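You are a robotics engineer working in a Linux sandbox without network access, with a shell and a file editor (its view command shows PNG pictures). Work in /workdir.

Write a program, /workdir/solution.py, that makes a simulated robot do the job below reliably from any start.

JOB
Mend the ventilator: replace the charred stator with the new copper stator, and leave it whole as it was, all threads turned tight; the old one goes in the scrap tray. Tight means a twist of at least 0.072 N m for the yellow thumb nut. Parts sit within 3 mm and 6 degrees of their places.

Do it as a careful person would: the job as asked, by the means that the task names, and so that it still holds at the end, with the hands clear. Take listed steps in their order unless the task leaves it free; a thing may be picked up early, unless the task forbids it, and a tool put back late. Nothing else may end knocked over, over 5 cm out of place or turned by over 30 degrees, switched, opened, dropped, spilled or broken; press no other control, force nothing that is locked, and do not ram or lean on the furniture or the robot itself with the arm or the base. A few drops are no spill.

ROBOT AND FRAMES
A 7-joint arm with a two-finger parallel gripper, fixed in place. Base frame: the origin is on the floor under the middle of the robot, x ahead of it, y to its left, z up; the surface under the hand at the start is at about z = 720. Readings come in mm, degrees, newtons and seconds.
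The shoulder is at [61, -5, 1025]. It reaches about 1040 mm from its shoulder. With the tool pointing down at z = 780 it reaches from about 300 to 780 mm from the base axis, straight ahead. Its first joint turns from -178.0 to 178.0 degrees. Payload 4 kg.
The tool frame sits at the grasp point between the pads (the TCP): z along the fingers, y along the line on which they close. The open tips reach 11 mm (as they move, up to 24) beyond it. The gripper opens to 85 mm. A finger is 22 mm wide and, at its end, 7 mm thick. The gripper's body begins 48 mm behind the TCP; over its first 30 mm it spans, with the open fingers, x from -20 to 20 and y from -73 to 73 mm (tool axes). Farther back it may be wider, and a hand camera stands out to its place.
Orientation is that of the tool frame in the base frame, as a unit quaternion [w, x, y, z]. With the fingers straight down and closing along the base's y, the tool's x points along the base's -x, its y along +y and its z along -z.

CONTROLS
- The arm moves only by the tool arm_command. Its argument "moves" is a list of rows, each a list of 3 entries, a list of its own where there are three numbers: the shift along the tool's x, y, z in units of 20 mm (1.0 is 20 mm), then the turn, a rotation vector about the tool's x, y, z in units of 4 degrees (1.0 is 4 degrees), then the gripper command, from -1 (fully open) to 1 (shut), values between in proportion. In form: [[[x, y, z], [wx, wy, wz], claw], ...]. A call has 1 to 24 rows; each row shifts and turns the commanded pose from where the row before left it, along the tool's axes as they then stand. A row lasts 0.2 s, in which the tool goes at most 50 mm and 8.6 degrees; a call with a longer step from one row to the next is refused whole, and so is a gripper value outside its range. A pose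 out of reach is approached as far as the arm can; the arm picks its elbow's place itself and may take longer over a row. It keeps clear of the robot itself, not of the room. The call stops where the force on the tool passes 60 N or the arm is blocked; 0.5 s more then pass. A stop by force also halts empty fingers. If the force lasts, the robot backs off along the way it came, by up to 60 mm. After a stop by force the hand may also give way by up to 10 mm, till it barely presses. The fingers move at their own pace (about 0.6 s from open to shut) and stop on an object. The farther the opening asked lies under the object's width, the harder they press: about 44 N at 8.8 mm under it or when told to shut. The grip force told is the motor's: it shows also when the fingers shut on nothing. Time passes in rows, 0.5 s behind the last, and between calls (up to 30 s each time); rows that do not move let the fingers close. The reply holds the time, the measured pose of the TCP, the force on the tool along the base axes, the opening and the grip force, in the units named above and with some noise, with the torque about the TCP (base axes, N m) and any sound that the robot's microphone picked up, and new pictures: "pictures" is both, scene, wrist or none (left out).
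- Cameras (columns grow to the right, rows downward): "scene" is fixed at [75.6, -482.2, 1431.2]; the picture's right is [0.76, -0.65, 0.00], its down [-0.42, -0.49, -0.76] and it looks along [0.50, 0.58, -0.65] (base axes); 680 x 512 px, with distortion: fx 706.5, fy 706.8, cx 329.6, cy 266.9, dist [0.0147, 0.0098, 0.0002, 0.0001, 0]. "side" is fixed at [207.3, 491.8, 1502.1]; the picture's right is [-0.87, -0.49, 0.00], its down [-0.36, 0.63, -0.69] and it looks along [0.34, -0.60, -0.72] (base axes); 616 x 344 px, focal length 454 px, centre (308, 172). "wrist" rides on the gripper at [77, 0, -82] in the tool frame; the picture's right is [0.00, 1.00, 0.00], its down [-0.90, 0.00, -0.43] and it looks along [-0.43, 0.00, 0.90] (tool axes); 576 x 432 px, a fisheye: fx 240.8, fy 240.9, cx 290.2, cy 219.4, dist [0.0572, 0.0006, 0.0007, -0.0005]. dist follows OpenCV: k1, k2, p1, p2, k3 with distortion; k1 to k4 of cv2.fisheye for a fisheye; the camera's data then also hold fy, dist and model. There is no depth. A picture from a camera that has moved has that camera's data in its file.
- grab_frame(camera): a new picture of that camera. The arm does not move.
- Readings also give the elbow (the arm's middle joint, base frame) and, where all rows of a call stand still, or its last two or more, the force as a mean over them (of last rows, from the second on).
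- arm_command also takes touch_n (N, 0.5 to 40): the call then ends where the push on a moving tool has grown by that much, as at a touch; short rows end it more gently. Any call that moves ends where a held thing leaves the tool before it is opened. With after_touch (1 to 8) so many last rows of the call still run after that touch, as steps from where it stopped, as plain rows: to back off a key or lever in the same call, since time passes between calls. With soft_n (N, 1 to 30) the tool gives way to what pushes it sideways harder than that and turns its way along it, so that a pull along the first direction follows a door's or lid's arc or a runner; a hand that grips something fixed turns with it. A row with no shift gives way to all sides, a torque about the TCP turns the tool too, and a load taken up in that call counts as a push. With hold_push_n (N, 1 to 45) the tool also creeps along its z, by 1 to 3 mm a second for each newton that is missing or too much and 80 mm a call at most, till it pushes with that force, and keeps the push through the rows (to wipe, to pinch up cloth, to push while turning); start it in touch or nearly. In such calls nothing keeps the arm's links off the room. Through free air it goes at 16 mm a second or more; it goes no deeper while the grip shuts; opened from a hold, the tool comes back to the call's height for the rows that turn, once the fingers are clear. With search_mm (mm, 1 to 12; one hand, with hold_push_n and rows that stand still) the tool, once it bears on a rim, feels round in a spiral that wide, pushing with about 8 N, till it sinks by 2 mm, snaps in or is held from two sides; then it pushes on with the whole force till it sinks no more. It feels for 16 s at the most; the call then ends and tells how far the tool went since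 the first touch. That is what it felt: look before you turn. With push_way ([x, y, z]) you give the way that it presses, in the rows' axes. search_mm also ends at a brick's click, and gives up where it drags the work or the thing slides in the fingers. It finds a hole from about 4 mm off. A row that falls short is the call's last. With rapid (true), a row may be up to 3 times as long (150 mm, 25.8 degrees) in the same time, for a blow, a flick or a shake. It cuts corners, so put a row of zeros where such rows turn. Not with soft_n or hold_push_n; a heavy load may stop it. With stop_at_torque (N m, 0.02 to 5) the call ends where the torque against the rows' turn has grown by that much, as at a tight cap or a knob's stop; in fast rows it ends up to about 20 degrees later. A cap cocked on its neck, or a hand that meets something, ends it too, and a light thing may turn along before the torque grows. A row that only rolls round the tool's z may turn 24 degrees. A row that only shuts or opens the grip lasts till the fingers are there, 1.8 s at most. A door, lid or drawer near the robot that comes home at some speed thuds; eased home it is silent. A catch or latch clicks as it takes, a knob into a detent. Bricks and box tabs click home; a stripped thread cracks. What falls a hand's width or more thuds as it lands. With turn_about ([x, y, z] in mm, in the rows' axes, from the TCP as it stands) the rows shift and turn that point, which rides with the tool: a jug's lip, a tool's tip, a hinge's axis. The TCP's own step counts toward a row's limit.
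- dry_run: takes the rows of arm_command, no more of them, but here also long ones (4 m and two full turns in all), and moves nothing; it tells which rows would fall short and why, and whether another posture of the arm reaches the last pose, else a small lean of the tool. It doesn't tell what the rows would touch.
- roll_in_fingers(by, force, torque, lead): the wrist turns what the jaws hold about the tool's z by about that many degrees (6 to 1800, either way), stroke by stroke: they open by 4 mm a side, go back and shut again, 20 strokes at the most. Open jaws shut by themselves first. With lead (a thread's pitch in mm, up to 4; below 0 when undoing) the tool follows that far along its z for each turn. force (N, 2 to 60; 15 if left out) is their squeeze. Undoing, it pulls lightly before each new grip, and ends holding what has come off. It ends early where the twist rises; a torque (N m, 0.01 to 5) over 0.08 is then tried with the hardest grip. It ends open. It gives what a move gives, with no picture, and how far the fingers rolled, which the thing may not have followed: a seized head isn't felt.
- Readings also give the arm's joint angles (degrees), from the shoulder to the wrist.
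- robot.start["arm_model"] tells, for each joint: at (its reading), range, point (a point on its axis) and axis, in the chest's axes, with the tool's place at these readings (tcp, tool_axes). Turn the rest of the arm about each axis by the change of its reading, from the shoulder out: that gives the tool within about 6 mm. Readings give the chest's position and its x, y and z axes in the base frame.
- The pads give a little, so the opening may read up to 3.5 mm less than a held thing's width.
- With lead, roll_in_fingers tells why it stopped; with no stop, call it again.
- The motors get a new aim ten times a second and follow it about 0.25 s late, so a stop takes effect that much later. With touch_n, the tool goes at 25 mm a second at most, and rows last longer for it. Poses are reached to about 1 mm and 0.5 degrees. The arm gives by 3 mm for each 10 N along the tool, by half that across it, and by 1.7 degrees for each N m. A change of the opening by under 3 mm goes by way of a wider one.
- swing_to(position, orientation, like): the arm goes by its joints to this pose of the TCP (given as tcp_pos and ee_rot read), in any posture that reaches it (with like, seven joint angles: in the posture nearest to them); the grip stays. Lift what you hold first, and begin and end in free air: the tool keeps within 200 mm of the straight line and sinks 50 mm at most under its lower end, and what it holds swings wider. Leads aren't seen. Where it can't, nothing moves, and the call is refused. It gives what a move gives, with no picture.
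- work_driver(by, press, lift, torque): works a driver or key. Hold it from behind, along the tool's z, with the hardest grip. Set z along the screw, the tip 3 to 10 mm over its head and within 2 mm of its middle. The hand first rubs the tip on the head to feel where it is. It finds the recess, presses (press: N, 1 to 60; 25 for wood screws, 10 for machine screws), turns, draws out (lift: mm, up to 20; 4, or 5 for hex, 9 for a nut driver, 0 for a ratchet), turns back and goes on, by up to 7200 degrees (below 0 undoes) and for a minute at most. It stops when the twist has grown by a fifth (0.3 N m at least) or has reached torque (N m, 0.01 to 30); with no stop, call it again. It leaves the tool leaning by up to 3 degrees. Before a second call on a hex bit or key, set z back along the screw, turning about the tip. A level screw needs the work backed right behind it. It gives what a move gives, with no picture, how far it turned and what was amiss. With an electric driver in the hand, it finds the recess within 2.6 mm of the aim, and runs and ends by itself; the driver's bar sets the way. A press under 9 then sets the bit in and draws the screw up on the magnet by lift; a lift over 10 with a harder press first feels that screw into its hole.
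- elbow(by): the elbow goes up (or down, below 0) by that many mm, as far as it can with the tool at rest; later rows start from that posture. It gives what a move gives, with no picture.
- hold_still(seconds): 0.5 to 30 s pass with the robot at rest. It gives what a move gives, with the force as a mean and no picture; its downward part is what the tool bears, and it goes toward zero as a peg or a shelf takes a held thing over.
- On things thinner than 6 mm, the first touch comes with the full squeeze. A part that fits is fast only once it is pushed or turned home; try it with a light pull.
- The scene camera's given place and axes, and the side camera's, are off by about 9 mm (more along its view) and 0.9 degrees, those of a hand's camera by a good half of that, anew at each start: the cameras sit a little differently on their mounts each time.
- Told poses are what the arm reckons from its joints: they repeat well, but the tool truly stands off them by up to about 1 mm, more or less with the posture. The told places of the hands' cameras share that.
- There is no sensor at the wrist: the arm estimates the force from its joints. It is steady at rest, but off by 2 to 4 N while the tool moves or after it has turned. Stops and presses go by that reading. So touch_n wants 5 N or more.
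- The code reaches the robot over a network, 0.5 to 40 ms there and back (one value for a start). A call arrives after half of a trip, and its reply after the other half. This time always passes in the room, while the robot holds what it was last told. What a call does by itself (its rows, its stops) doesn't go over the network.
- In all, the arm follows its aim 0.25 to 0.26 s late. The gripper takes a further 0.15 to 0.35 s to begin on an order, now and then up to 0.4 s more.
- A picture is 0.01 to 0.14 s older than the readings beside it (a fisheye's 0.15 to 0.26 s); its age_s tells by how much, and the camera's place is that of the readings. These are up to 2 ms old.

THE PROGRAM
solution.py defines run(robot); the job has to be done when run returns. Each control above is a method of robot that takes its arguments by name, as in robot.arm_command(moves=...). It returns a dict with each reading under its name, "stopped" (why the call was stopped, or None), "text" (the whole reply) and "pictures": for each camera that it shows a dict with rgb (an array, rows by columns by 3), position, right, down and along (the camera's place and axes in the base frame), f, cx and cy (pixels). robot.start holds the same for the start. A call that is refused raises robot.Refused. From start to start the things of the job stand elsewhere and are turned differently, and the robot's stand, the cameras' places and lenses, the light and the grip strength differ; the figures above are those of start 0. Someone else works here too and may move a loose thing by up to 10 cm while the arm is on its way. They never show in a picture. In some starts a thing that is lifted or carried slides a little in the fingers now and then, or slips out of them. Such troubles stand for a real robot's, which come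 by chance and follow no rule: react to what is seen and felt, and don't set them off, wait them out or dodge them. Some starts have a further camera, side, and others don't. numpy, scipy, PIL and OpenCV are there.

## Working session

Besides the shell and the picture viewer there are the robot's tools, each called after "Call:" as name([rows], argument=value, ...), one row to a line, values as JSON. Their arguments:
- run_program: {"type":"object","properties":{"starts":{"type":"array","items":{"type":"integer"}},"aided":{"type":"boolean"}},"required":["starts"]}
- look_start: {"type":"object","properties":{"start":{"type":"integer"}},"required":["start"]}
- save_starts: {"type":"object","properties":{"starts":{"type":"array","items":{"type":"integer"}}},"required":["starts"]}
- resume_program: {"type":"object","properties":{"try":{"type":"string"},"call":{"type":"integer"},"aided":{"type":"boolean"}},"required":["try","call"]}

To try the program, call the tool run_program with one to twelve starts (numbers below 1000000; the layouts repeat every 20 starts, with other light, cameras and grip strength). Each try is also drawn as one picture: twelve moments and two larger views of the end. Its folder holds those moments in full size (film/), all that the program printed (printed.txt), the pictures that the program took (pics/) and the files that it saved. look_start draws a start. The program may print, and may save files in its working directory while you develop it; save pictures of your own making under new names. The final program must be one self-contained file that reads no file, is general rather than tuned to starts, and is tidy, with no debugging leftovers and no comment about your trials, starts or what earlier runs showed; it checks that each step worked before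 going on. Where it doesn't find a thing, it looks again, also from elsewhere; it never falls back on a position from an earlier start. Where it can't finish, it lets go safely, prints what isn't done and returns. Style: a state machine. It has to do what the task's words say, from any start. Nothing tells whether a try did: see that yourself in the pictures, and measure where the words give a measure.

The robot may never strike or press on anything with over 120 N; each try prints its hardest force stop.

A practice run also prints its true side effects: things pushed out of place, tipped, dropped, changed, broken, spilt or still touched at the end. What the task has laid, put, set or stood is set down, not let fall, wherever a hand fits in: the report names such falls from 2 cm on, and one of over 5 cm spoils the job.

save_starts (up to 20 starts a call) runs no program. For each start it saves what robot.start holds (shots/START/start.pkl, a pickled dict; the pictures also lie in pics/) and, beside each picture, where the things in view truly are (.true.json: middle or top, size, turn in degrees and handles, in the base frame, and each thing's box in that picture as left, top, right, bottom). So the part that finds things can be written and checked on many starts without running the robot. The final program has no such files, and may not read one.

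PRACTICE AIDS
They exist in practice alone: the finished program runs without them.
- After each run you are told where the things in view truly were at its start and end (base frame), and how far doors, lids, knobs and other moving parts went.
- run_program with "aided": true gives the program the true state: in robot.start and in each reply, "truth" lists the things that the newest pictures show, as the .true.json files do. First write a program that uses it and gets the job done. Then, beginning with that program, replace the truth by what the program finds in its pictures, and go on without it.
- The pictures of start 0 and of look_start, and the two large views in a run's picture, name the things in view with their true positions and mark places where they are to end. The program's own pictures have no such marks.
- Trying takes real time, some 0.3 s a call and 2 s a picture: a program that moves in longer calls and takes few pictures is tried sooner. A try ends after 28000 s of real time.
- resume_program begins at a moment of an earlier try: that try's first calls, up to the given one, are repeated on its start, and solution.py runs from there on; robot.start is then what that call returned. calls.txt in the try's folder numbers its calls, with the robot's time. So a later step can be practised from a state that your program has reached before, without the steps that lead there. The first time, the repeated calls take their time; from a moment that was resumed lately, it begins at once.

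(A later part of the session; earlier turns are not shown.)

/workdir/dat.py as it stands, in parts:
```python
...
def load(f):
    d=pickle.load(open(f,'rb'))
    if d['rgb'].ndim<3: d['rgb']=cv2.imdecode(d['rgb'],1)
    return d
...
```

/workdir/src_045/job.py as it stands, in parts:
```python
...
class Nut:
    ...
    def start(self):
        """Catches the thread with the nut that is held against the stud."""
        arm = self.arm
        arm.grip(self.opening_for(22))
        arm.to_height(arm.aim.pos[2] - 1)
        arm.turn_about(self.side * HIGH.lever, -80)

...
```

View /workdir/v/sheet_516.png

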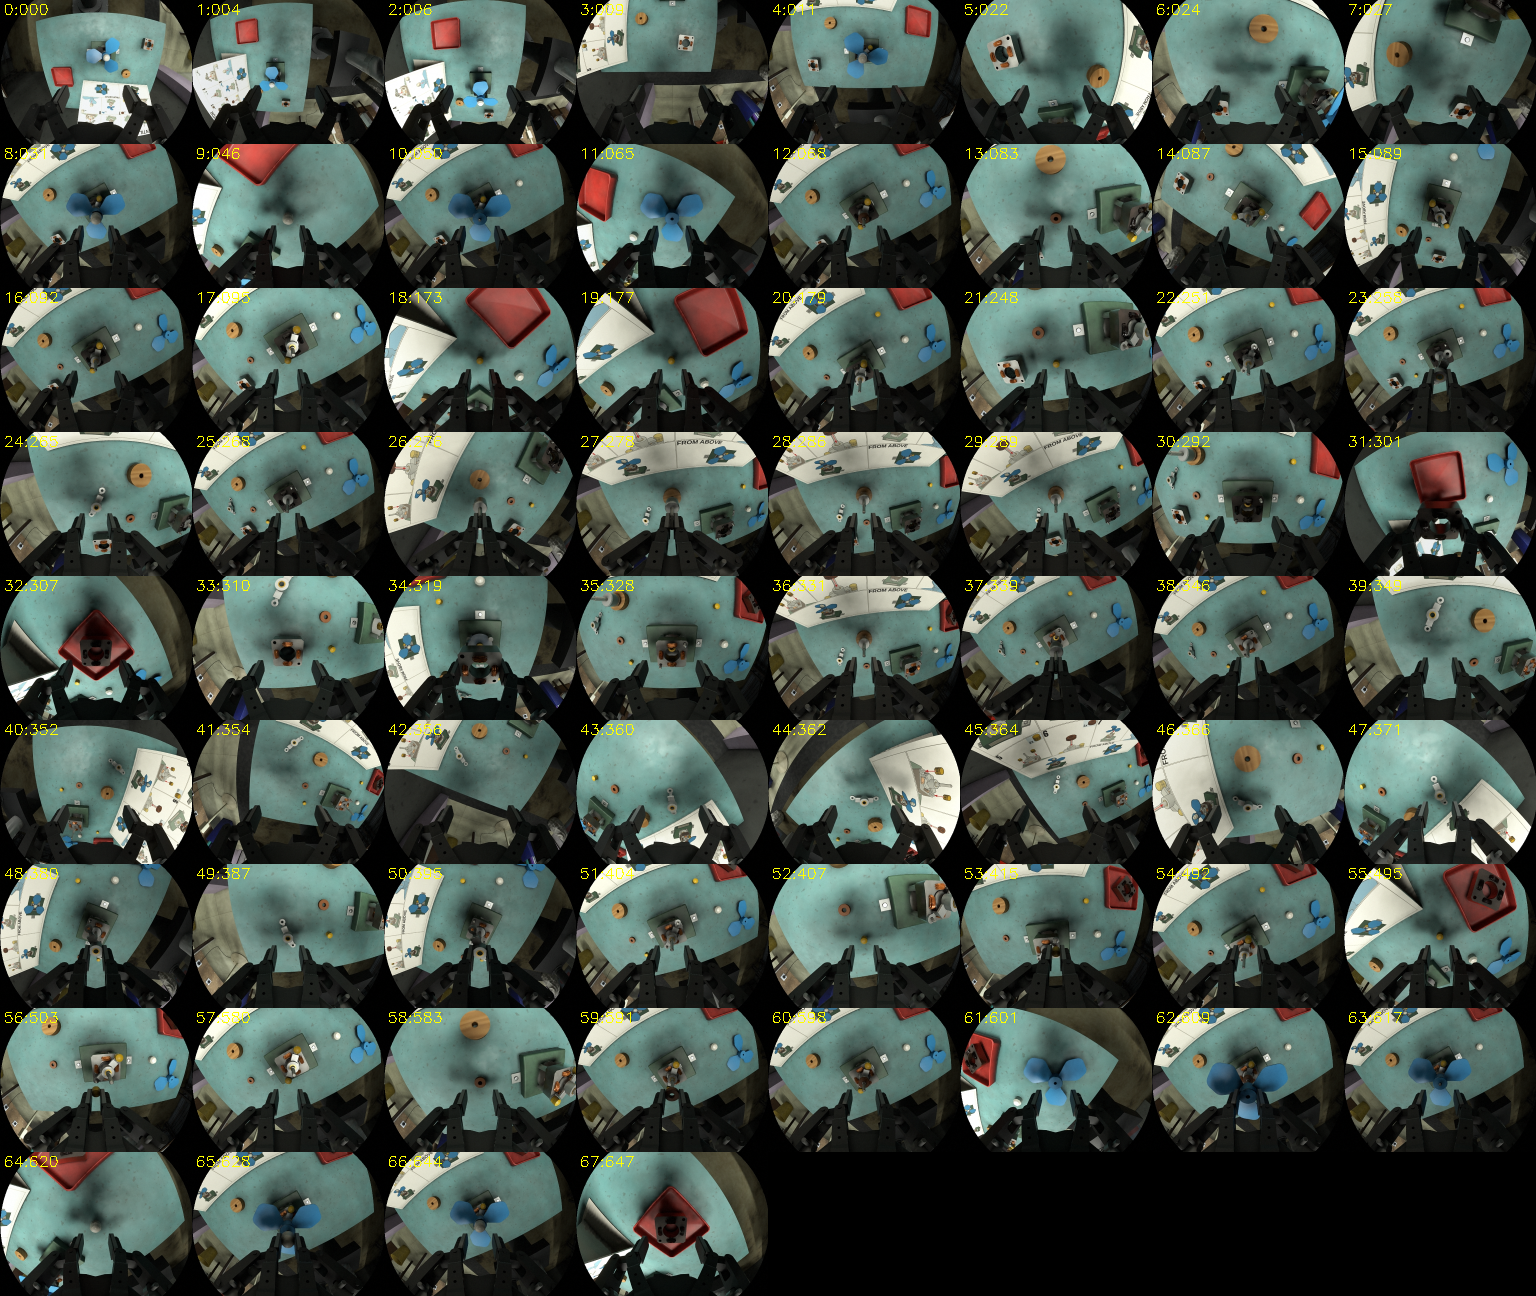

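View /workdir/v/sheet_518.png

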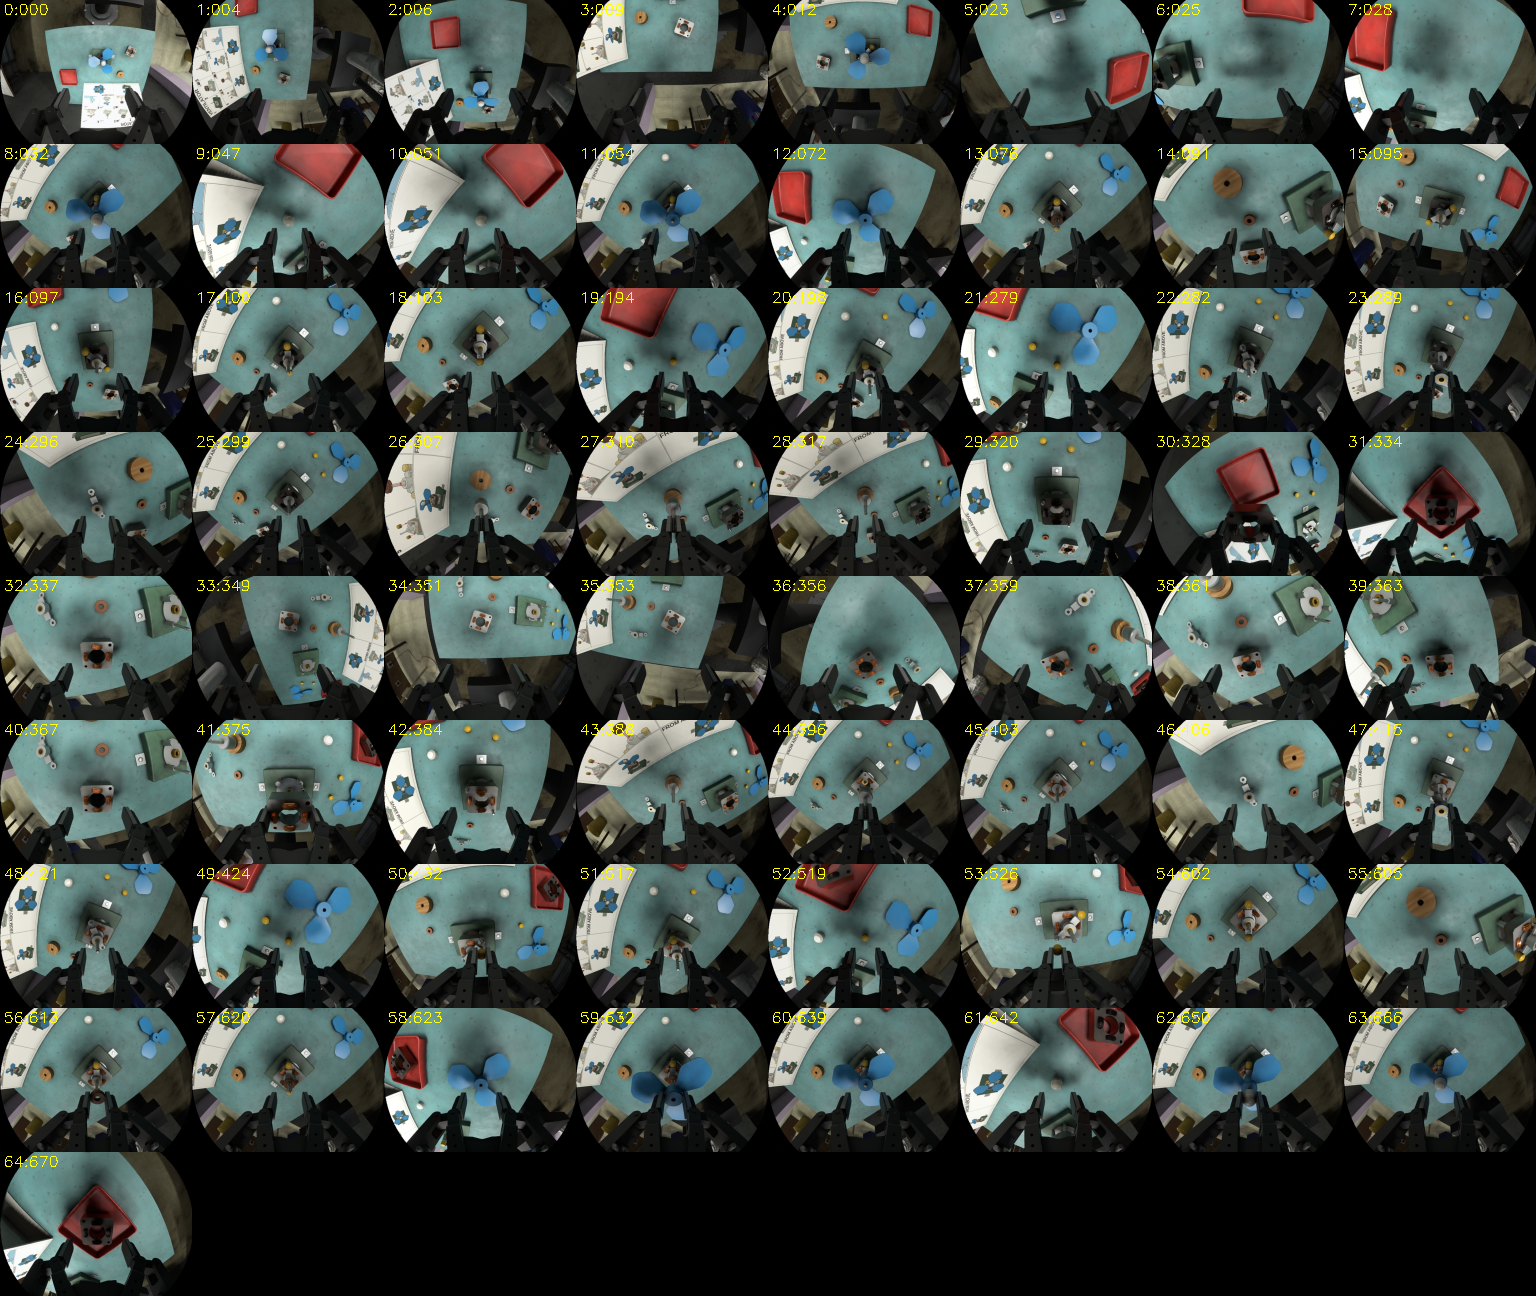

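View /workdir/v/sheet_519.png

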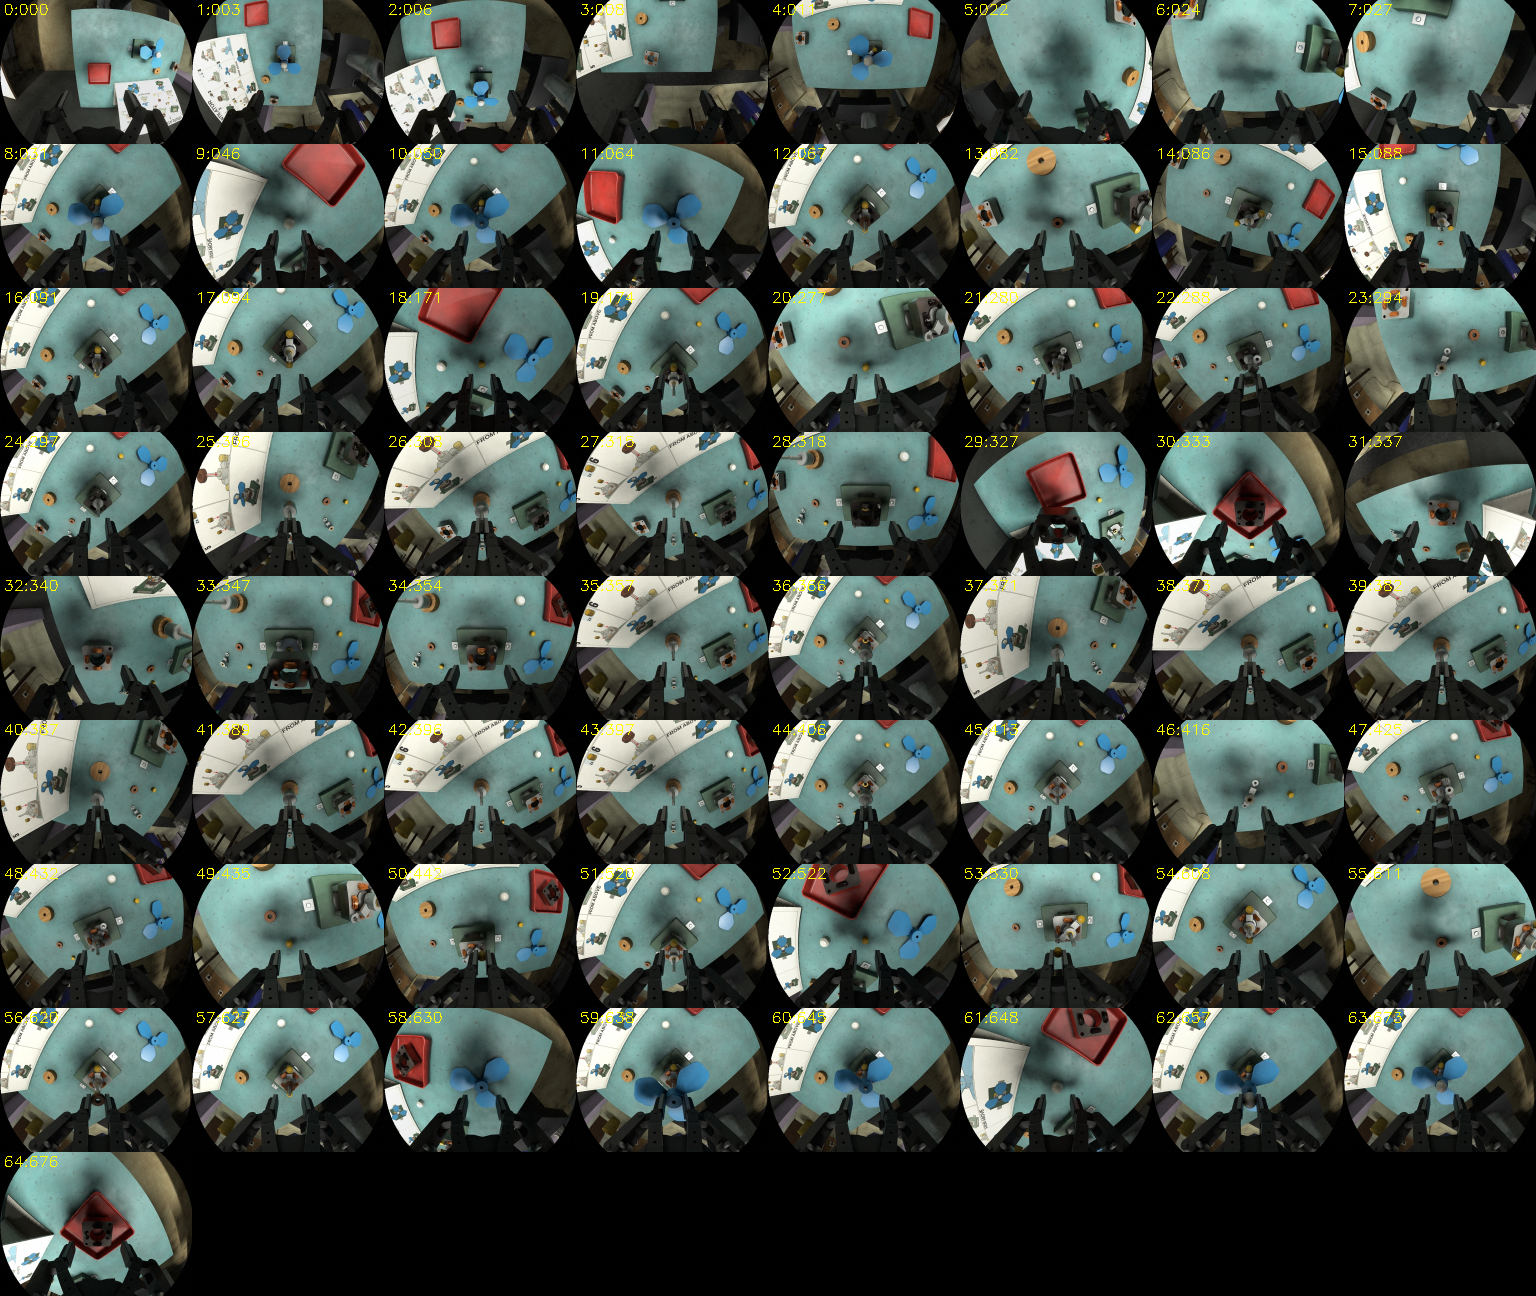

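View /workdir/v/sheet_522.png

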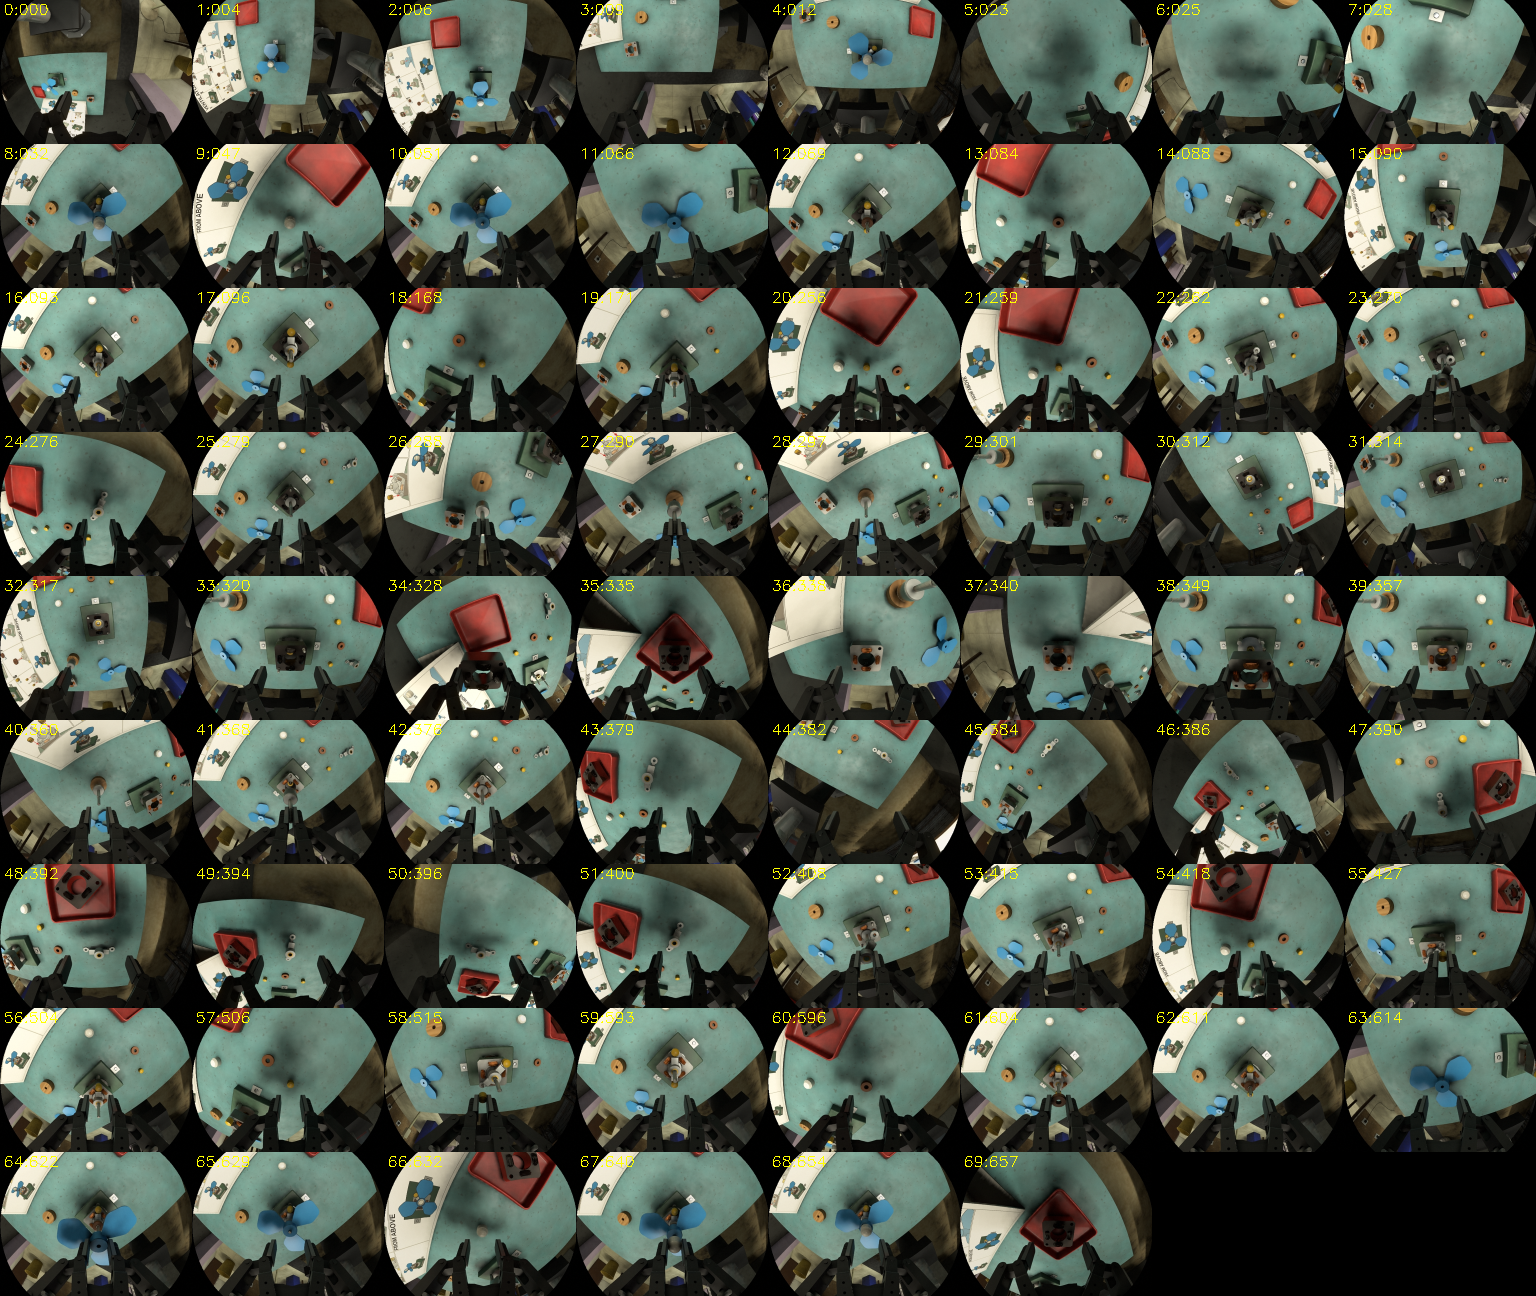

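View /workdir/v/sheet_523.png

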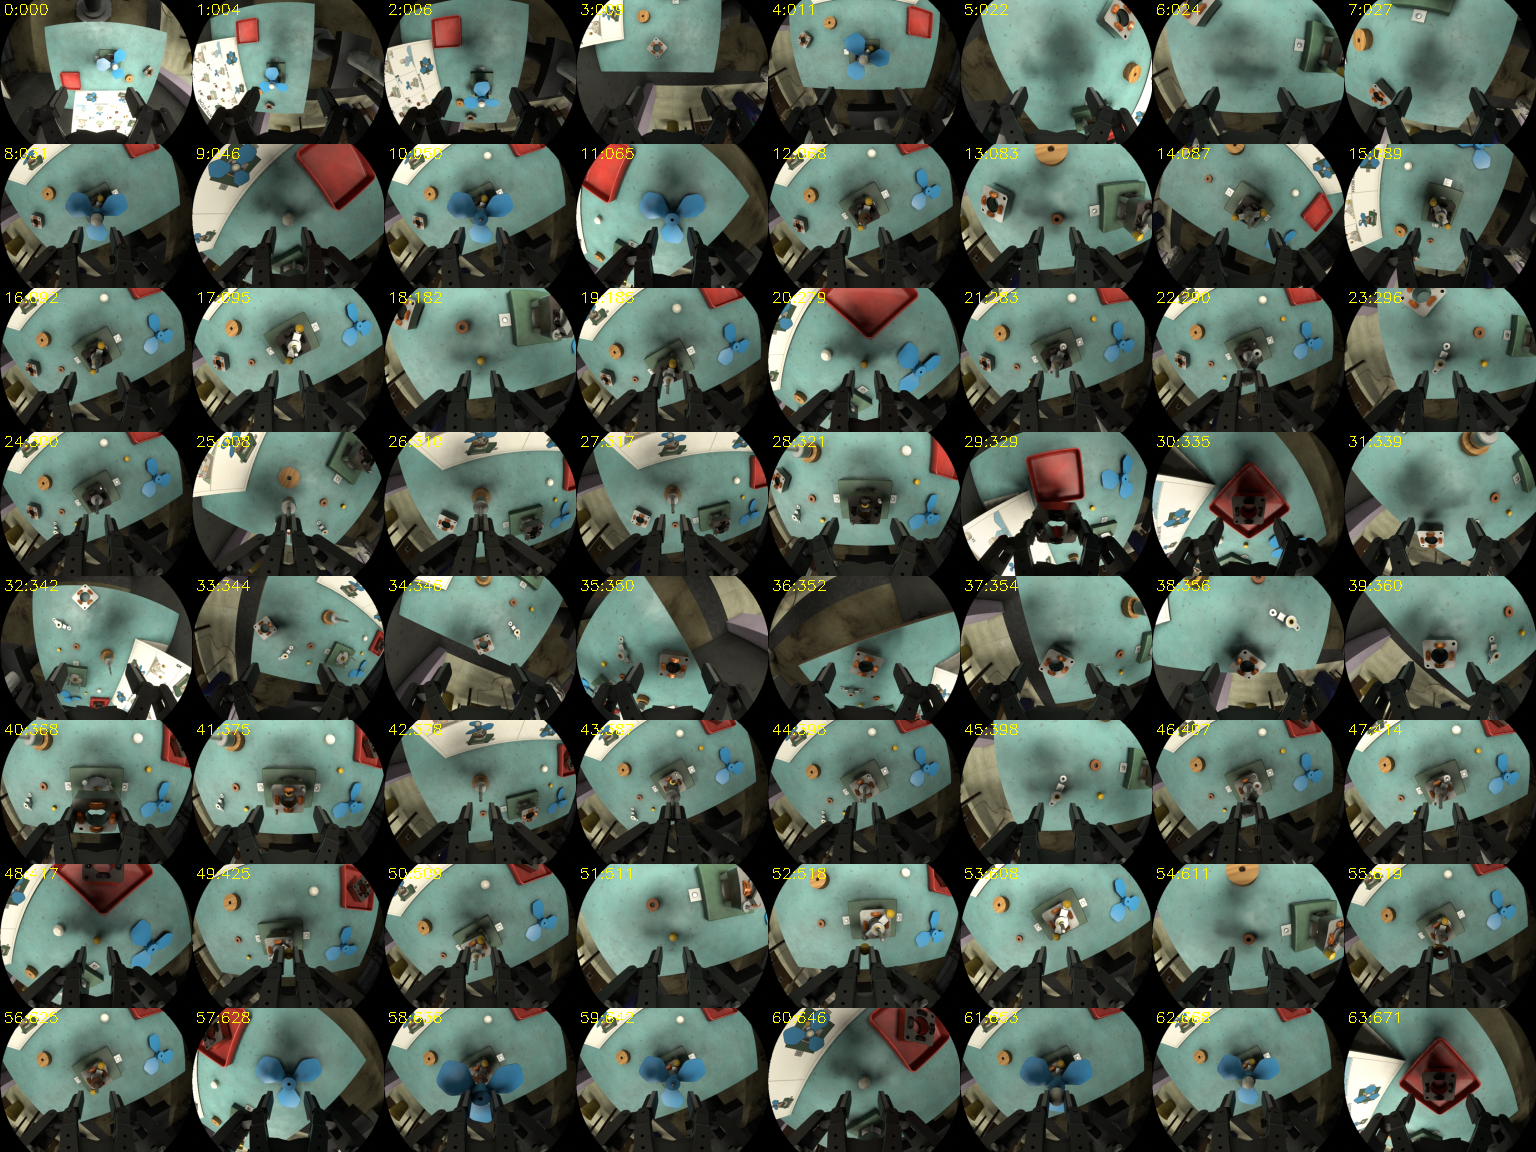

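```bash
cd /workdir && ls; ls runs | awk -F_ '{print $1}' | sort -u | tr '\n' ' '; echo; ls -d runs/*203*; grep -n "^class \|    def do_up\|def held_as_taken" solution.py; sed -n '/^class Nut/,/^class [A-MO-Z]/p' solution.py | head -130
```

```text
__pycache__
build.sh
dat.py
dev.py
e1.py
e10.py
e11.py
e12.py
e13.py
e14.py
e15.py
e16.py
e17.py
e2.py
e3.py
e4.py
e5.py
e6.py
e7.py
e8.py
e9.py
ed.py
hdr.py
index.pkl
lg.sh
lib0.py
m0.npy
mkdrop.sh
mkdrop2.sh
mounts.pkl
nutlib.py
ov.py
pics
runs
shots
show.py
solution.py
src
src_026
src_031
src_034
src_038
src_045
start0
t_bias.py
t_cal.py
t_col.py
t_drop.py
t_drop2.py
t_false.py
t_hand.py
t_idx.py
t_imp.py
t_map.py
t_nuts.py
t_ov.py
t_q.py
t_see.py
t_tight.py
t_tune.py
t_yaw.py
t_zoom.py
tl.sh
v
vis0.py
x1.py
x2.py
x3.py
x4.py
x5.py
x6.py
x_base.py
x_crop.py
x_frame.py
x_hdr.py
x_off.py
x_ov.py
x_search.py
x_sheet.py
002 003 004 005 006 007 008 009 010 011 012 013 014 015 016 017 018 019 020 021 022 023 024 025 026 027 028 029 030 031 032 033 034 035 036 037 038 039 040 041 042 043 044 045 046 
runs/034_start203
runs/035_start203
runs/036_start203
runs/037_start203
26:class Setback(Exception):
66:class Hand:
87:class Arm:
299:class View:
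540:class Kind:
609:class Pose:
651:class Sketch:
909:class Terrain:
994:class Bench:
1396:class Stroke:
1413:class Nut:
1509:    def do_up(self):
1542:class State(enum.Enum):
1547:class Repair:
1649:    def held_as_taken(self):
class Nut:
    """Works one nut on its stud."""

    def __init__(self, bench, name):
        self.arm, self.seat = bench.arm, bench.seats[name].origin
        handy = self.arm.bearing(self.seat) + HANDY_YAW
        self.yaw = handy + wrap(bench.seats[name].yaw - handy, 180)
        self.side = np.sign(attitude(self.yaw)[:, 0] @ (bench.centre - self.seat))
        self.seated_top = None
        self.top = self.seat[2] + NUT.height + tip_reach(0)

    def hand(self, lever, yaw, z, width):
        return Hand(self.seat - self.side * lever * attitude(yaw)[:, 0], yaw, width=width).at_height(z)

    def above(self):
        return self.hand(HIGH.lever, self.yaw, self.top + OFF_THREAD + 7, 0.0)

    def height(self):
        """How far the nut stands out, by touching its top with shut fingers."""
        arm = self.arm
        arm.to_height(self.above().pos[2])
        arm.grip(0.0)
        arm.move(self.above(), rest=1)
        if not arm.touch_down(self.top - 5, 5):
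            raise Setback("there is no nut on the stud")
        if self.seated_top is None:
            self.top = self.seated_top = arm.pos[2]
        out = arm.pos[2] - self.top
        arm.to_height(self.above().pos[2])
        return out

    def take_up(self, stroke, sense):
        """Brings the open fingers to the start of a stroke."""
        hand = self.hand(stroke.lever, self.yaw - sense * stroke.swing / 2, self.top - stroke.depth, 20.0)
        self.arm.grip(hand.width)
        self.arm.move(hand.at_height(max(hand.pos[2], self.arm.aim.pos[2])))
        self.arm.home_in(hand)

    def opening_for(self, squeeze):
        return 12.9 - 8.8 * min(squeeze / self.arm.strength, 1)

    def spin(self, stroke, sense, travel):
        self.take_up(stroke, sense)
        lever, shut = self.side * stroke.lever, self.opening_for(RUNNING)
        self.arm.strokes(lever, sense * stroke.swing, stroke.count(travel), shut)

    def wrench(self, sense, squeeze):
        """One firm stroke; returns True if the nut stood still, so that its corners worked the pads apart."""
        arm, lever = self.arm, self.side * FIRM.lever
        arm.grip(self.opening_for(squeeze))
        widths = [arm.width]
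        for _ in range(3):
            arm.turn_about(lever, sense * FIRM.swing / 3)
            widths.append(arm.width)
        arm.grip(20.0)
        arm.turn_about(lever, -sense * FIRM.swing)
        return np.ptp(widths) > 0.45

    def follows_pull(self):
        """Whether the held nut comes up with a light pull."""
        arm = self.arm
        before, rest_at = arm.pos[2], arm.aim.pos[2]
        arm.to_height(rest_at + 2.5, rest=2)
        free = arm.pos[2] - before > 1.5
        arm.to_height(rest_at)
        return free

    def undo(self):
        """Turns the nut off its thread and leaves it between the fingers."""
        arm, out = self.arm, self.height()
        for _ in range(3):
            if out < CLEAR_OF_BRIDGE - 0.3:
                self.take_up(FIRM, UNDO)
                for _ in range(2):
                    self.wrench(UNDO, LOOSENING)
                self.spin(DEEP, UNDO, CLEAR_OF_BRIDGE - out)
                out = self.height()
        if out < CLEAR_OF_BRIDGE - 0.3:
            raise Setback("it does not turn")
        self.spin(HIGH, UNDO, max(OFF_THREAD - 0.8 - out, 0))
        for _ in range(14):
            arm.grip(self.opening_for(19))
            arm.turn_about(self.side * HIGH.lever, HIGH.swing)
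            if self.follows_pull():
                return
            arm.grip(20.0)
            arm.turn_about(self.side * HIGH.lever, -HIGH.swing)
        raise Setback("it does not come off its thread")

    def start(self):
        """Catches the thread with the nut that is held against the stud."""
        arm = self.arm
        arm.grip(self.opening_for(22))
        arm.to_height(arm.aim.pos[2] - 1)
        arm.turn_about(self.side * HIGH.lever, -80)

    def do_up(self):
        """Runs the nut down and tightens it until the pads slip on it."""
        out = self.height()
        for again in range(4):
            if again and out > OFF_THREAD - 1:
                self.take_up(HIGH, DO_UP)
                self.start()
            if out > 0.25:
                if out > CLEAR_OF_BRIDGE + 0.3:
                    self.spin(HIGH, DO_UP, out - CLEAR_OF_BRIDGE)
                self.spin(DEEP, DO_UP, min(out, CLEAR_OF_BRIDGE + 0.3))
                out = self.height()
        if out > 0.25:
            raise Setback("it does not run down its thread")
        self.take_up(FIRM, DO_UP)
        slips = []
        while sum(slips[-4:]) < 3 and len(slips) < 18:
            slips.append(self.wrench(DO_UP, TIGHTENING))
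        if sum(slips[-4:]) < 3 or abs(self.height()) > 0.5:
            raise Setback("it is not tight")


# ---------------------------------------------------------------- the job

COVERS = ("cap", "impeller", "collar", "nut 1", "nut 2", "bridge")
STEPS = [*((name, "table") for name in COVERS), ("rotor", "rest"), ("old stator", "tray"),
         *((name, "ventilator") for name in ("new stator", "rotor", *reversed(COVERS))), ("old stator", "tray")]
ROUNDS_PER_STEP, SEARCHES = 20, 3
TROUBLES = (Setback, ValueError, cv2.error)  # the last two arise from pictures that make no sense
LYING = 60.0  # a part that is tilted less than this only leans
LEAST_PITCH, MOST_PITCH = -15.0, 68.0  # beyond these, the camera or the wrist would meet the table


class State(enum.Enum):
```

```bash
cd /workdir && python3 - <<'E'
import json,glob
for s,lo,hi in ((518,330,370),(522,297,322)):
    print(s)
    for f in sorted(glob.glob(f'runs/046_start{s}/pics/*_wrist.json')):
        n=int(f.split('/')[-1][:3])
        if lo<=n<=hi:
            d=json.load(open(f)); print(n,{k:(v if k in('position',) else '') for k,v in d.items() if k in ('position',)}, list(d)[:20] if n<lo+6 else '')
E
sed -n 300,316p runs/046_start518/calls.txt; echo; sed -n 268,286p runs/046_start522/calls.txt
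```

```text
518
334 {'position': [695.6, -319.3, 882.7]} ['position', 'right', 'down', 'along', 'f', 'cx', 'cy', 'fy', 'dist', 'model', 'age_s']
337 {'position': [530.7, 115.3, 879.3]} 
349 {'position': [464.0, 169.9, 1001.4]} 
351 {'position': [486.0, 143.4, 1001.5]} 
353 {'position': [463.6, 117.1, 1001.9]} 
356 {'position': [396.1, 232.7, 887.4]} 
359 {'position': [531.8, 219.6, 887.7]} 
361 {'position': [543.5, 82.4, 887.1]} 
363 {'position': [411.1, 48.1, 887.4]} 
367 {'position': [529.8, 118.0, 879.7]} 
522
297 {'position': [686.1, 107.2, 961.4]} ['position', 'right', 'down', 'along', 'f', 'cx', 'cy', 'fy', 'dist', 'model', 'age_s']
301 {'position': [577.0, 14.2, 916.0]} ['position', 'right', 'down', 'along', 'f', 'cx', 'cy', 'fy', 'dist', 'model', 'age_s']
312 {'position': [513.4, 38.7, 1000.9]} 
314 {'position': [526.8, 6.0, 1001.0]} 
317 {'position': [497.1, -11.9, 1001.3]} 
320 {'position': [577.4, 15.8, 917.2]} 
300 584.2 s arm_command
301 585.0 s arm_command
302 589.7 s arm_command
303 590.4 s arm_command
304 593.8 s arm_command
305 594.5 s arm_command
306 597.9 s arm_command
307 598.6 s arm_command
308 607.8 s arm_command
309 610.0 s arm_command
310 610.7 s arm_command
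311 614.1 s arm_command
312 614.8 s arm_command
313 618.2 s arm_command
314 618.9 s arm_command
315 622.3 s arm_command
316 623.0 s arm_command

268 545.6 s arm_command
269 549.1 s arm_command
270 549.9 s arm_command
271 553.3 s arm_command
272 554.0 s arm_command
273 557.4 s arm_command
274 558.2 s arm_command
275 560.5 s arm_command
276 564.6 s arm_command
277 565.3 s arm_command
278 566.7 s arm_command
279 567.6 s arm_command
280 568.5 s arm_command
281 571.9 s arm_command
282 573.7 s arm_command
283 576.2 s arm_command
284 581.1 s arm_command
285 581.9 s arm_command
286 586.1 s arm_command
```

```bash
cd /workdir && cat t_tight.py; cat build.sh; for r in 034 035 036 037; do echo "== $r"; cat runs/${r}_start203/printed.txt | tail -n 25 | cut -c1-200; done; diff <(sed -n '/^class Nut/,/^# ---/p' runs/034_start203/solution.py) <(sed -n '/^class Nut/,/^# ---/p' solution.py) && echo same nut code; grep -n "TIGHTENING" solution.py runs/034_start203/solution.py
```

```text
def run(robot):
    import glob
    t = robot.start['time_s']
    f = min(glob.glob(f'/workdir/runs/{BASE}/snap*.pk'), key=lambda f: abs(float(f.split('snap')[1][:-3]) - t))
    j = restore(robot, f); a = j.arm
    def true(n):
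        a.picture()
        return [t['yaw'] for t in a.reply['truth'] if 'nut' in t['name'] and apart(np.array(t['centre']), n.seat) < 8]
    def twist(n):
        r = []
        for _ in range(3):
            a.send(a.still_rows(1)); r.append(a.reply['wrist_torque'][2] + np.cross((a.pos - n.seat) / 1000, a.reply['force'])[2])
        return np.mean(r)
    def stroke(n, squeeze, angle):
        lever = n.side * FIRM.lever
        a.grip(n.opening_for(squeeze)); a.turn_about(lever, -angle); on, gf = twist(n), a.squeeze
        a.grip(20.0); off = twist(n); a.turn_about(lever, angle)
        return f'{true(n)}:{on - off:.3f}({gf:.0f}N)'
    for name in NUTS:
        n = j.nuts[name]
        j.bench.travel(n.hand(0, n.yaw, n.top + 30, 22.0)); print(name, 'as left', true(n))
        n.take_up(FIRM, UNDO); [n.wrench(UNDO, 30) for _ in range(4)]; print('  loosened', true(n))
        n.take_up(FIRM, DO_UP); print('  in', *[stroke(n, 32, 15) for _ in range(12)])
        a.to_height(n.top + 30)
#!/bin/sh
cd /workdir; cat src/head.py src/arm.py src/camera.py src/shapes.py src/fit.py src/terrain.py src/bench.py src/job.py "$@" > solution.py
== 034
The ventilator is mended, and the charred stator is in the scrap tray.
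== 035
nut 1 as left [(799.0, 11.0)]
  torque 0.08 [(799.0, 11.0)] ['fingers rolled: 0.0']
  torque 0.11 [(799.0, 11.0)] ['fingers rolled: 0.0']
  torque 0.14 [(799.0, 11.0)] ['fingers rolled: 0.0']
  torque 0.22 [(799.0, 11.0)] ['fingers rolled: 0.0']
nut 2 as left [(799.0, -82.0)]
  torque 0.08 [(799.0, -82.0)] ['fingers rolled: 0.0']
  torque 0.11 [(799.0, -82.0)] ['fingers rolled: 0.0']
  torque 0.14 [(799.0, -82.0)] ['fingers rolled: 0.0']
  torque 0.22 [(799.0, -82.0)] ['fingers rolled: 0.0']
== 036
nut 1 as left [11.0]
  roll to 0.08 [11.0] ['mean force: [2.03, -0.18, 2.8]', 'fingers rolled: 0.0', 'strokes: 0', 'stopped: the jaws are shut, and hold nothing']
  loosened [False, False, False] [94.0]
  roll to 0.08 [94.0] ['mean force: [1.02, 1.52, 2.4]', 'fingers rolled: 0.0', 'strokes: 0', 'stopped: the jaws are shut, and hold nothing']
  roll to 0.08 [95.0] ['mean force: [2.14, 0.76, 3.29]', 'fingers rolled: 0.0', 'strokes: 0', 'stopped: the jaws are shut, and hold nothing']
  roll to 0.12 [96.0] ['mean force: [0.92, 0.15, 2.38]', 'fingers rolled: 0.0', 'strokes: 0', 'stopped: the jaws are shut, and hold nothing']
nut 2 as left [-82.0]
  roll to 0.08 [-81.0] ['mean force: [1.17, 0.75, 1.52]', 'fingers rolled: 0.0', 'strokes: 0', 'stopped: the jaws are shut, and hold nothing']
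  loosened [False, False, False] [4.0]
  roll to 0.08 [5.0] ['mean force: [2.87, 1.34, 3.76]', 'fingers rolled: 0.0', 'strokes: 0', 'stopped: the grip shut on nothing']
  roll to 0.08 [5.0] ['mean force: [2.54, -0.13, 2.82]', 'fingers rolled: 0.0', 'strokes: 0', 'stopped: the jaws are shut, and hold nothing']
  roll to 0.12 [5.0] ['mean force: [2.36, 0.31, 3.69]', 'fingers rolled: 0.0', 'strokes: 0', 'stopped: the grip shut on nothing']
== 037
nut 1 as left [11.0]
  loosened [126.0]
  in [111.0]:0.015(30N) [96.0]:-0.022(26N) [81.0]:0.025(29N) [66.0]:-0.043(31N) [52.0]:-0.067(27N) [37.0]:-0.013(30N) [23.0]:0.182(31N) [22.0]:0.058(42N) [22.0]:0.028(42N) [22.0]:0.136(42N) [22.0]:0.2
nut 2 as left [-81.0]
  loosened [36.0]
  in [21.0]:-0.022(31N) [7.0]:0.010(26N) [-8.0]:0.058(30N) [-23.0]:-0.052(31N) [-37.0]:0.009(26N) [-52.0]:0.023(29N) [-67.0]:0.201(31N) [-68.0]:-0.015(42N) [-68.0]:-0.043(42N) [-68.0]:0.047(42N) [-68.
same nut code
solution.py:1409:RUNNING, TIGHTENING, LOOSENING = 15.0, 24.0, 26.0  # squeezes; at TIGHTENING the pads slip at about 0.15 N m
solution.py:1526:            slips.append(self.wrench(DO_UP, TIGHTENING))
runs/034_start203/solution.py:1347:RUNNING, TIGHTENING, LOOSENING = 15.0, 24.0, 26.0  # squeezes; at TIGHTENING the pads slip at about 0.15 N m
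runs/034_start203/solution.py:1464:            slips.append(self.wrench(DO_UP, TIGHTENING))
```

```bash
cd /workdir && cp solution.py v/final_solution.py && cat > solution.py <<'E'
def run(robot):
    print(robot.start["text"])
E
```

```text
(no output)
```

Call:
resume_program(try="046_start518", call=310)

```text
start 518: the program ran to its end; ended at 611 s after 0 calls; force stops 0; side effects: none; picture: runs/047_start518/film.png
truly, at the start (base frame, mm): copper stator middle [459.0, 143.0, 739.0], turned -110.0 degrees; small rotor middle [500.0, -35.0, 799.0], turned -90.0 degrees; bearing bridge middle [500.0, -35.0, 801.0], turned -90.0 degrees; brown oil collar middle [500.0, -35.0, 818.0], turned -90.0 degrees; blue impeller middle [500.0, -46.0, 835.0], turned -90.0 degrees; yellow thumb nut middle [523.0, -58.0, 799.0], turned -90.0 degrees; yellow thumb nut middle [477.0, -12.0, 799.0], turned -90.0 degrees; white nose cap middle [500.0, -35.0, 857.0], turned -90.0 degrees; charred stator middle [500.0, -35.0, 777.0], turned -90.0 degrees; scrap top [640.0, -265.0, 724.0], turned -90.0 degrees
truly, at the end (base frame, mm): copper stator middle [459.0, 144.0, 739.0], turned -109.0 degrees; small rotor middle [620.0, 94.0, 785.0], turned -76.0 degrees; bearing bridge middle [582.0, 205.0, 733.0], turned -47.0 degrees; brown oil collar middle [539.0, 105.0, 724.0], turned -78.0 degrees; blue impeller middle [443.0, -255.0, 731.0], turned -123.0 degrees; white nose cap middle [620.0, -126.0, 730.0], turned -102.0 degrees; charred stator middle [640.0, -265.0, 743.0], turned -45.0 degrees; scrap top [640.0, -265.0, 724.0], turned -90.0 degrees; rotor rest middle [620.0, 95.0, 731.0], turned -90.0 degrees; ventilator leaflet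 middle [794.0, 48.0, 853.0], turned -91.0 degrees
time_s: 610.7
tcp_pos: [440.2, 169.6, 805.3]
ee_rot: [0.0, 0.465, 0.885, 0.001]
force: [-0.1, 2.6, -0.6]
mean force: [0.04, 2.56, -0.41]
wrist_torque: [-0.44, 0.23, 0.23]
grip_width: 85.2
grasp_force: 0.1
joint angles: [-17.7, 61.2, -73.7, 109.5, 66.1, 66.7, 42.0]
elbow: [405.1, -120.8, 1233.0]
joints allow a turn about the tool's z of: [340.0, -140.0]
chest position: [-0.1, 0.2, 1024.8]
chest axes: [[1.0, 0.0, 0.0], [0.0, 1.0, 0.0], [0.0, 0.0, 1.0]]
```

Call:
resume_program(try="046_start522", call=278)

```text
start 522: the program ran to its end; ended at 567 s after 0 calls; force stops 0; side effects: none; picture: runs/048_start522/film.png
truly, at the start (base frame, mm): copper stator middle [669.0, 268.0, 739.0], turned 4.0 degrees; small rotor middle [500.0, 15.0, 799.0], turned -90.0 degrees; bearing bridge middle [500.0, 15.0, 801.0], turned -90.0 degrees; blue impeller middle [500.0, 4.0, 835.0], turned -90.0 degrees; yellow thumb nut middle [477.0, 38.0, 799.0], turned -90.0 degrees; white nose cap middle [500.0, 15.0, 857.0], turned -90.0 degrees; charred stator middle [500.0, 15.0, 777.0], turned -90.0 degrees; scrap top [640.0, -215.0, 724.0], turned -90.0 degrees
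truly, at the end (base frame, mm): copper stator middle [669.0, 268.0, 739.0], turned 4.0 degrees; small rotor middle [619.0, 146.0, 785.0], turned -74.0 degrees; bearing bridge middle [440.0, -215.0, 733.0], turned -142.0 degrees; brown oil collar middle [503.0, -135.0, 724.0], turned -107.0 degrees; blue impeller middle [476.0, 217.0, 731.0], turned -61.0 degrees; yellow thumb nut middle [571.0, -105.0, 727.0], turned -77.0 degrees; yellow thumb nut middle [441.0, -114.0, 727.0], turned -82.0 degrees; white nose cap middle [622.0, -74.0, 730.0], turned -97.0 degrees; charred stator middle [500.0, 15.0, 777.0], turned -90.0 degrees; scrap top [640.0, -215.0, 724.0], turned -90.0 degrees; rotor rest middle [620.0, 145.0, 731.0], turned -90.0 degrees; scrap tray middle [640.0, -215.0, 734.0], turned -90.0 degrees; ventilator leaflet middle [814.0, 15.0, 853.0], turned -90.0 degrees
time_s: 566.7
tcp_pos: [500.4, 15.2, 835.6]
ee_rot: [0.0, 1.0, -0.001, -0.001]
force: [0.1, -0.5, -1.0]
wrist_torque: [0.19, -0.08, 0.06]
grip_width: 76.1
grasp_force: 0.2
joint angles: [-34.2, 49.4, -60.2, 103.2, 50.2, 59.0, -46.4]
elbow: [316.0, -184.0, 1303.0]
joints allow a turn about the tool's z of: [230.0, -240.0]
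chest position: [-0.1, -0.1, 1024.9]
chest axes: [[1.0, 0.0, 0.0], [0.0, 1.0, 0.0], [0.0, 0.0, 1.0]]
```

```bash
cd /workdir && cp v/final_solution.py solution.py && md5sum solution.py && for d in $(ls -d runs/04[7-9]* 2>/dev/null); do echo "== $d"; cat $d/printed.txt; done
```

```text
53fd760040a71f4e912adb23fb8a65c5  solution.py
== runs/047_start518
time_s: 610.7
tcp_pos: [440.2, 169.6, 805.3]
ee_rot: [0.0, 0.465, 0.885, 0.001]
force: [-0.1, 2.6, -0.6]
mean force: [0.04, 2.56, -0.41]
wrist_torque: [-0.44, 0.23, 0.23]
grip_width: 85.2
grasp_force: 0.1
joint angles: [-17.7, 61.2, -73.7, 109.5, 66.1, 66.7, 42.0]
elbow: [405.1, -120.8, 1233.0]
joints allow a turn about the tool's z of: [340.0, -140.0]
chest position: [-0.1, 0.2, 1024.8]
chest axes: [[1.0, 0.0, 0.0], [0.0, 1.0, 0.0], [0.0, 0.0, 1.0]]
== runs/048_start522
time_s: 566.7
tcp_pos: [500.4, 15.2, 835.6]
ee_rot: [0.0, 1.0, -0.001, -0.001]
force: [0.1, -0.5, -1.0]
wrist_torque: [0.19, -0.08, 0.06]
grip_width: 76.1
grasp_force: 0.2
joint angles: [-34.2, 49.4, -60.2, 103.2, 50.2, 59.0, -46.4]
elbow: [316.0, -184.0, 1303.0]
joints allow a turn about the tool's z of: [230.0, -240.0]
chest position: [-0.1, -0.1, 1024.9]
chest axes: [[1.0, 0.0, 0.0], [0.0, 1.0, 0.0], [0.0, 0.0, 1.0]]
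```

```bash
cd /workdir && md5sum solution.py runs/046_start512/solution.py && python3 -m py_compile solution.py && echo compiles; echo 518; sed -n 293,304p runs/046_start518/calls.txt; echo 522; sed -n 261,273p runs/046_start522/calls.txt; sed -n '/    def find(/,/    def [a-z_]*(/p;/    def lose(/,/^$/p' solution.py | head -70; grep -n "\.lose(" solution.py
```

```text
53fd760040a71f4e912adb23fb8a65c5  solution.py
53fd760040a71f4e912adb23fb8a65c5  runs/046_start512/solution.py
compiles
518
293 572.4 s arm_command
294 573.3 s arm_command
295 574.2 s arm_command
296 577.5 s arm_command
297 579.5 s arm_command
298 582.0 s arm_command
299 583.3 s arm_command
300 584.2 s arm_command
301 585.0 s arm_command
302 589.7 s arm_command
303 590.4 s arm_command
304 593.8 s arm_command
522
261 533.4 s arm_command
262 534.3 s arm_command
263 537.6 s arm_command
264 539.6 s arm_command
265 542.6 s arm_command
266 544.0 s arm_command
267 544.9 s arm_command
268 545.6 s arm_command
269 549.1 s arm_command
270 549.9 s arm_command
271 553.3 s arm_command
272 554.0 s arm_command
273 557.4 s arm_command
    def lose(self, name):
        self.lost.setdefault(name, self.poses.pop(name))
        self.shaken.add(name)

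    def find(self, name, viewpoint):
        """Looks at a thing where it should be; if it is not there, wherever it may be."""
        for pose in itertools.chain([self.poses[name]] if name in self.poses else [], self.search(name)):
            self.poses[name] = pose
            if self.confirm(name, viewpoint):
                return
            self.lose(name)

    # Getting to know the table

    def set_up(self, impeller, level):
1302:            self.lose(name)
1941:            bench.lose(name)
```

```bash
cd /workdir && md5sum v/final_solution.py && cat > solution.py <<'E'
def run(robot):
    print(robot.start["text"])
E
```

```text
53fd760040a71f4e912adb23fb8a65c5  v/final_solution.py
```

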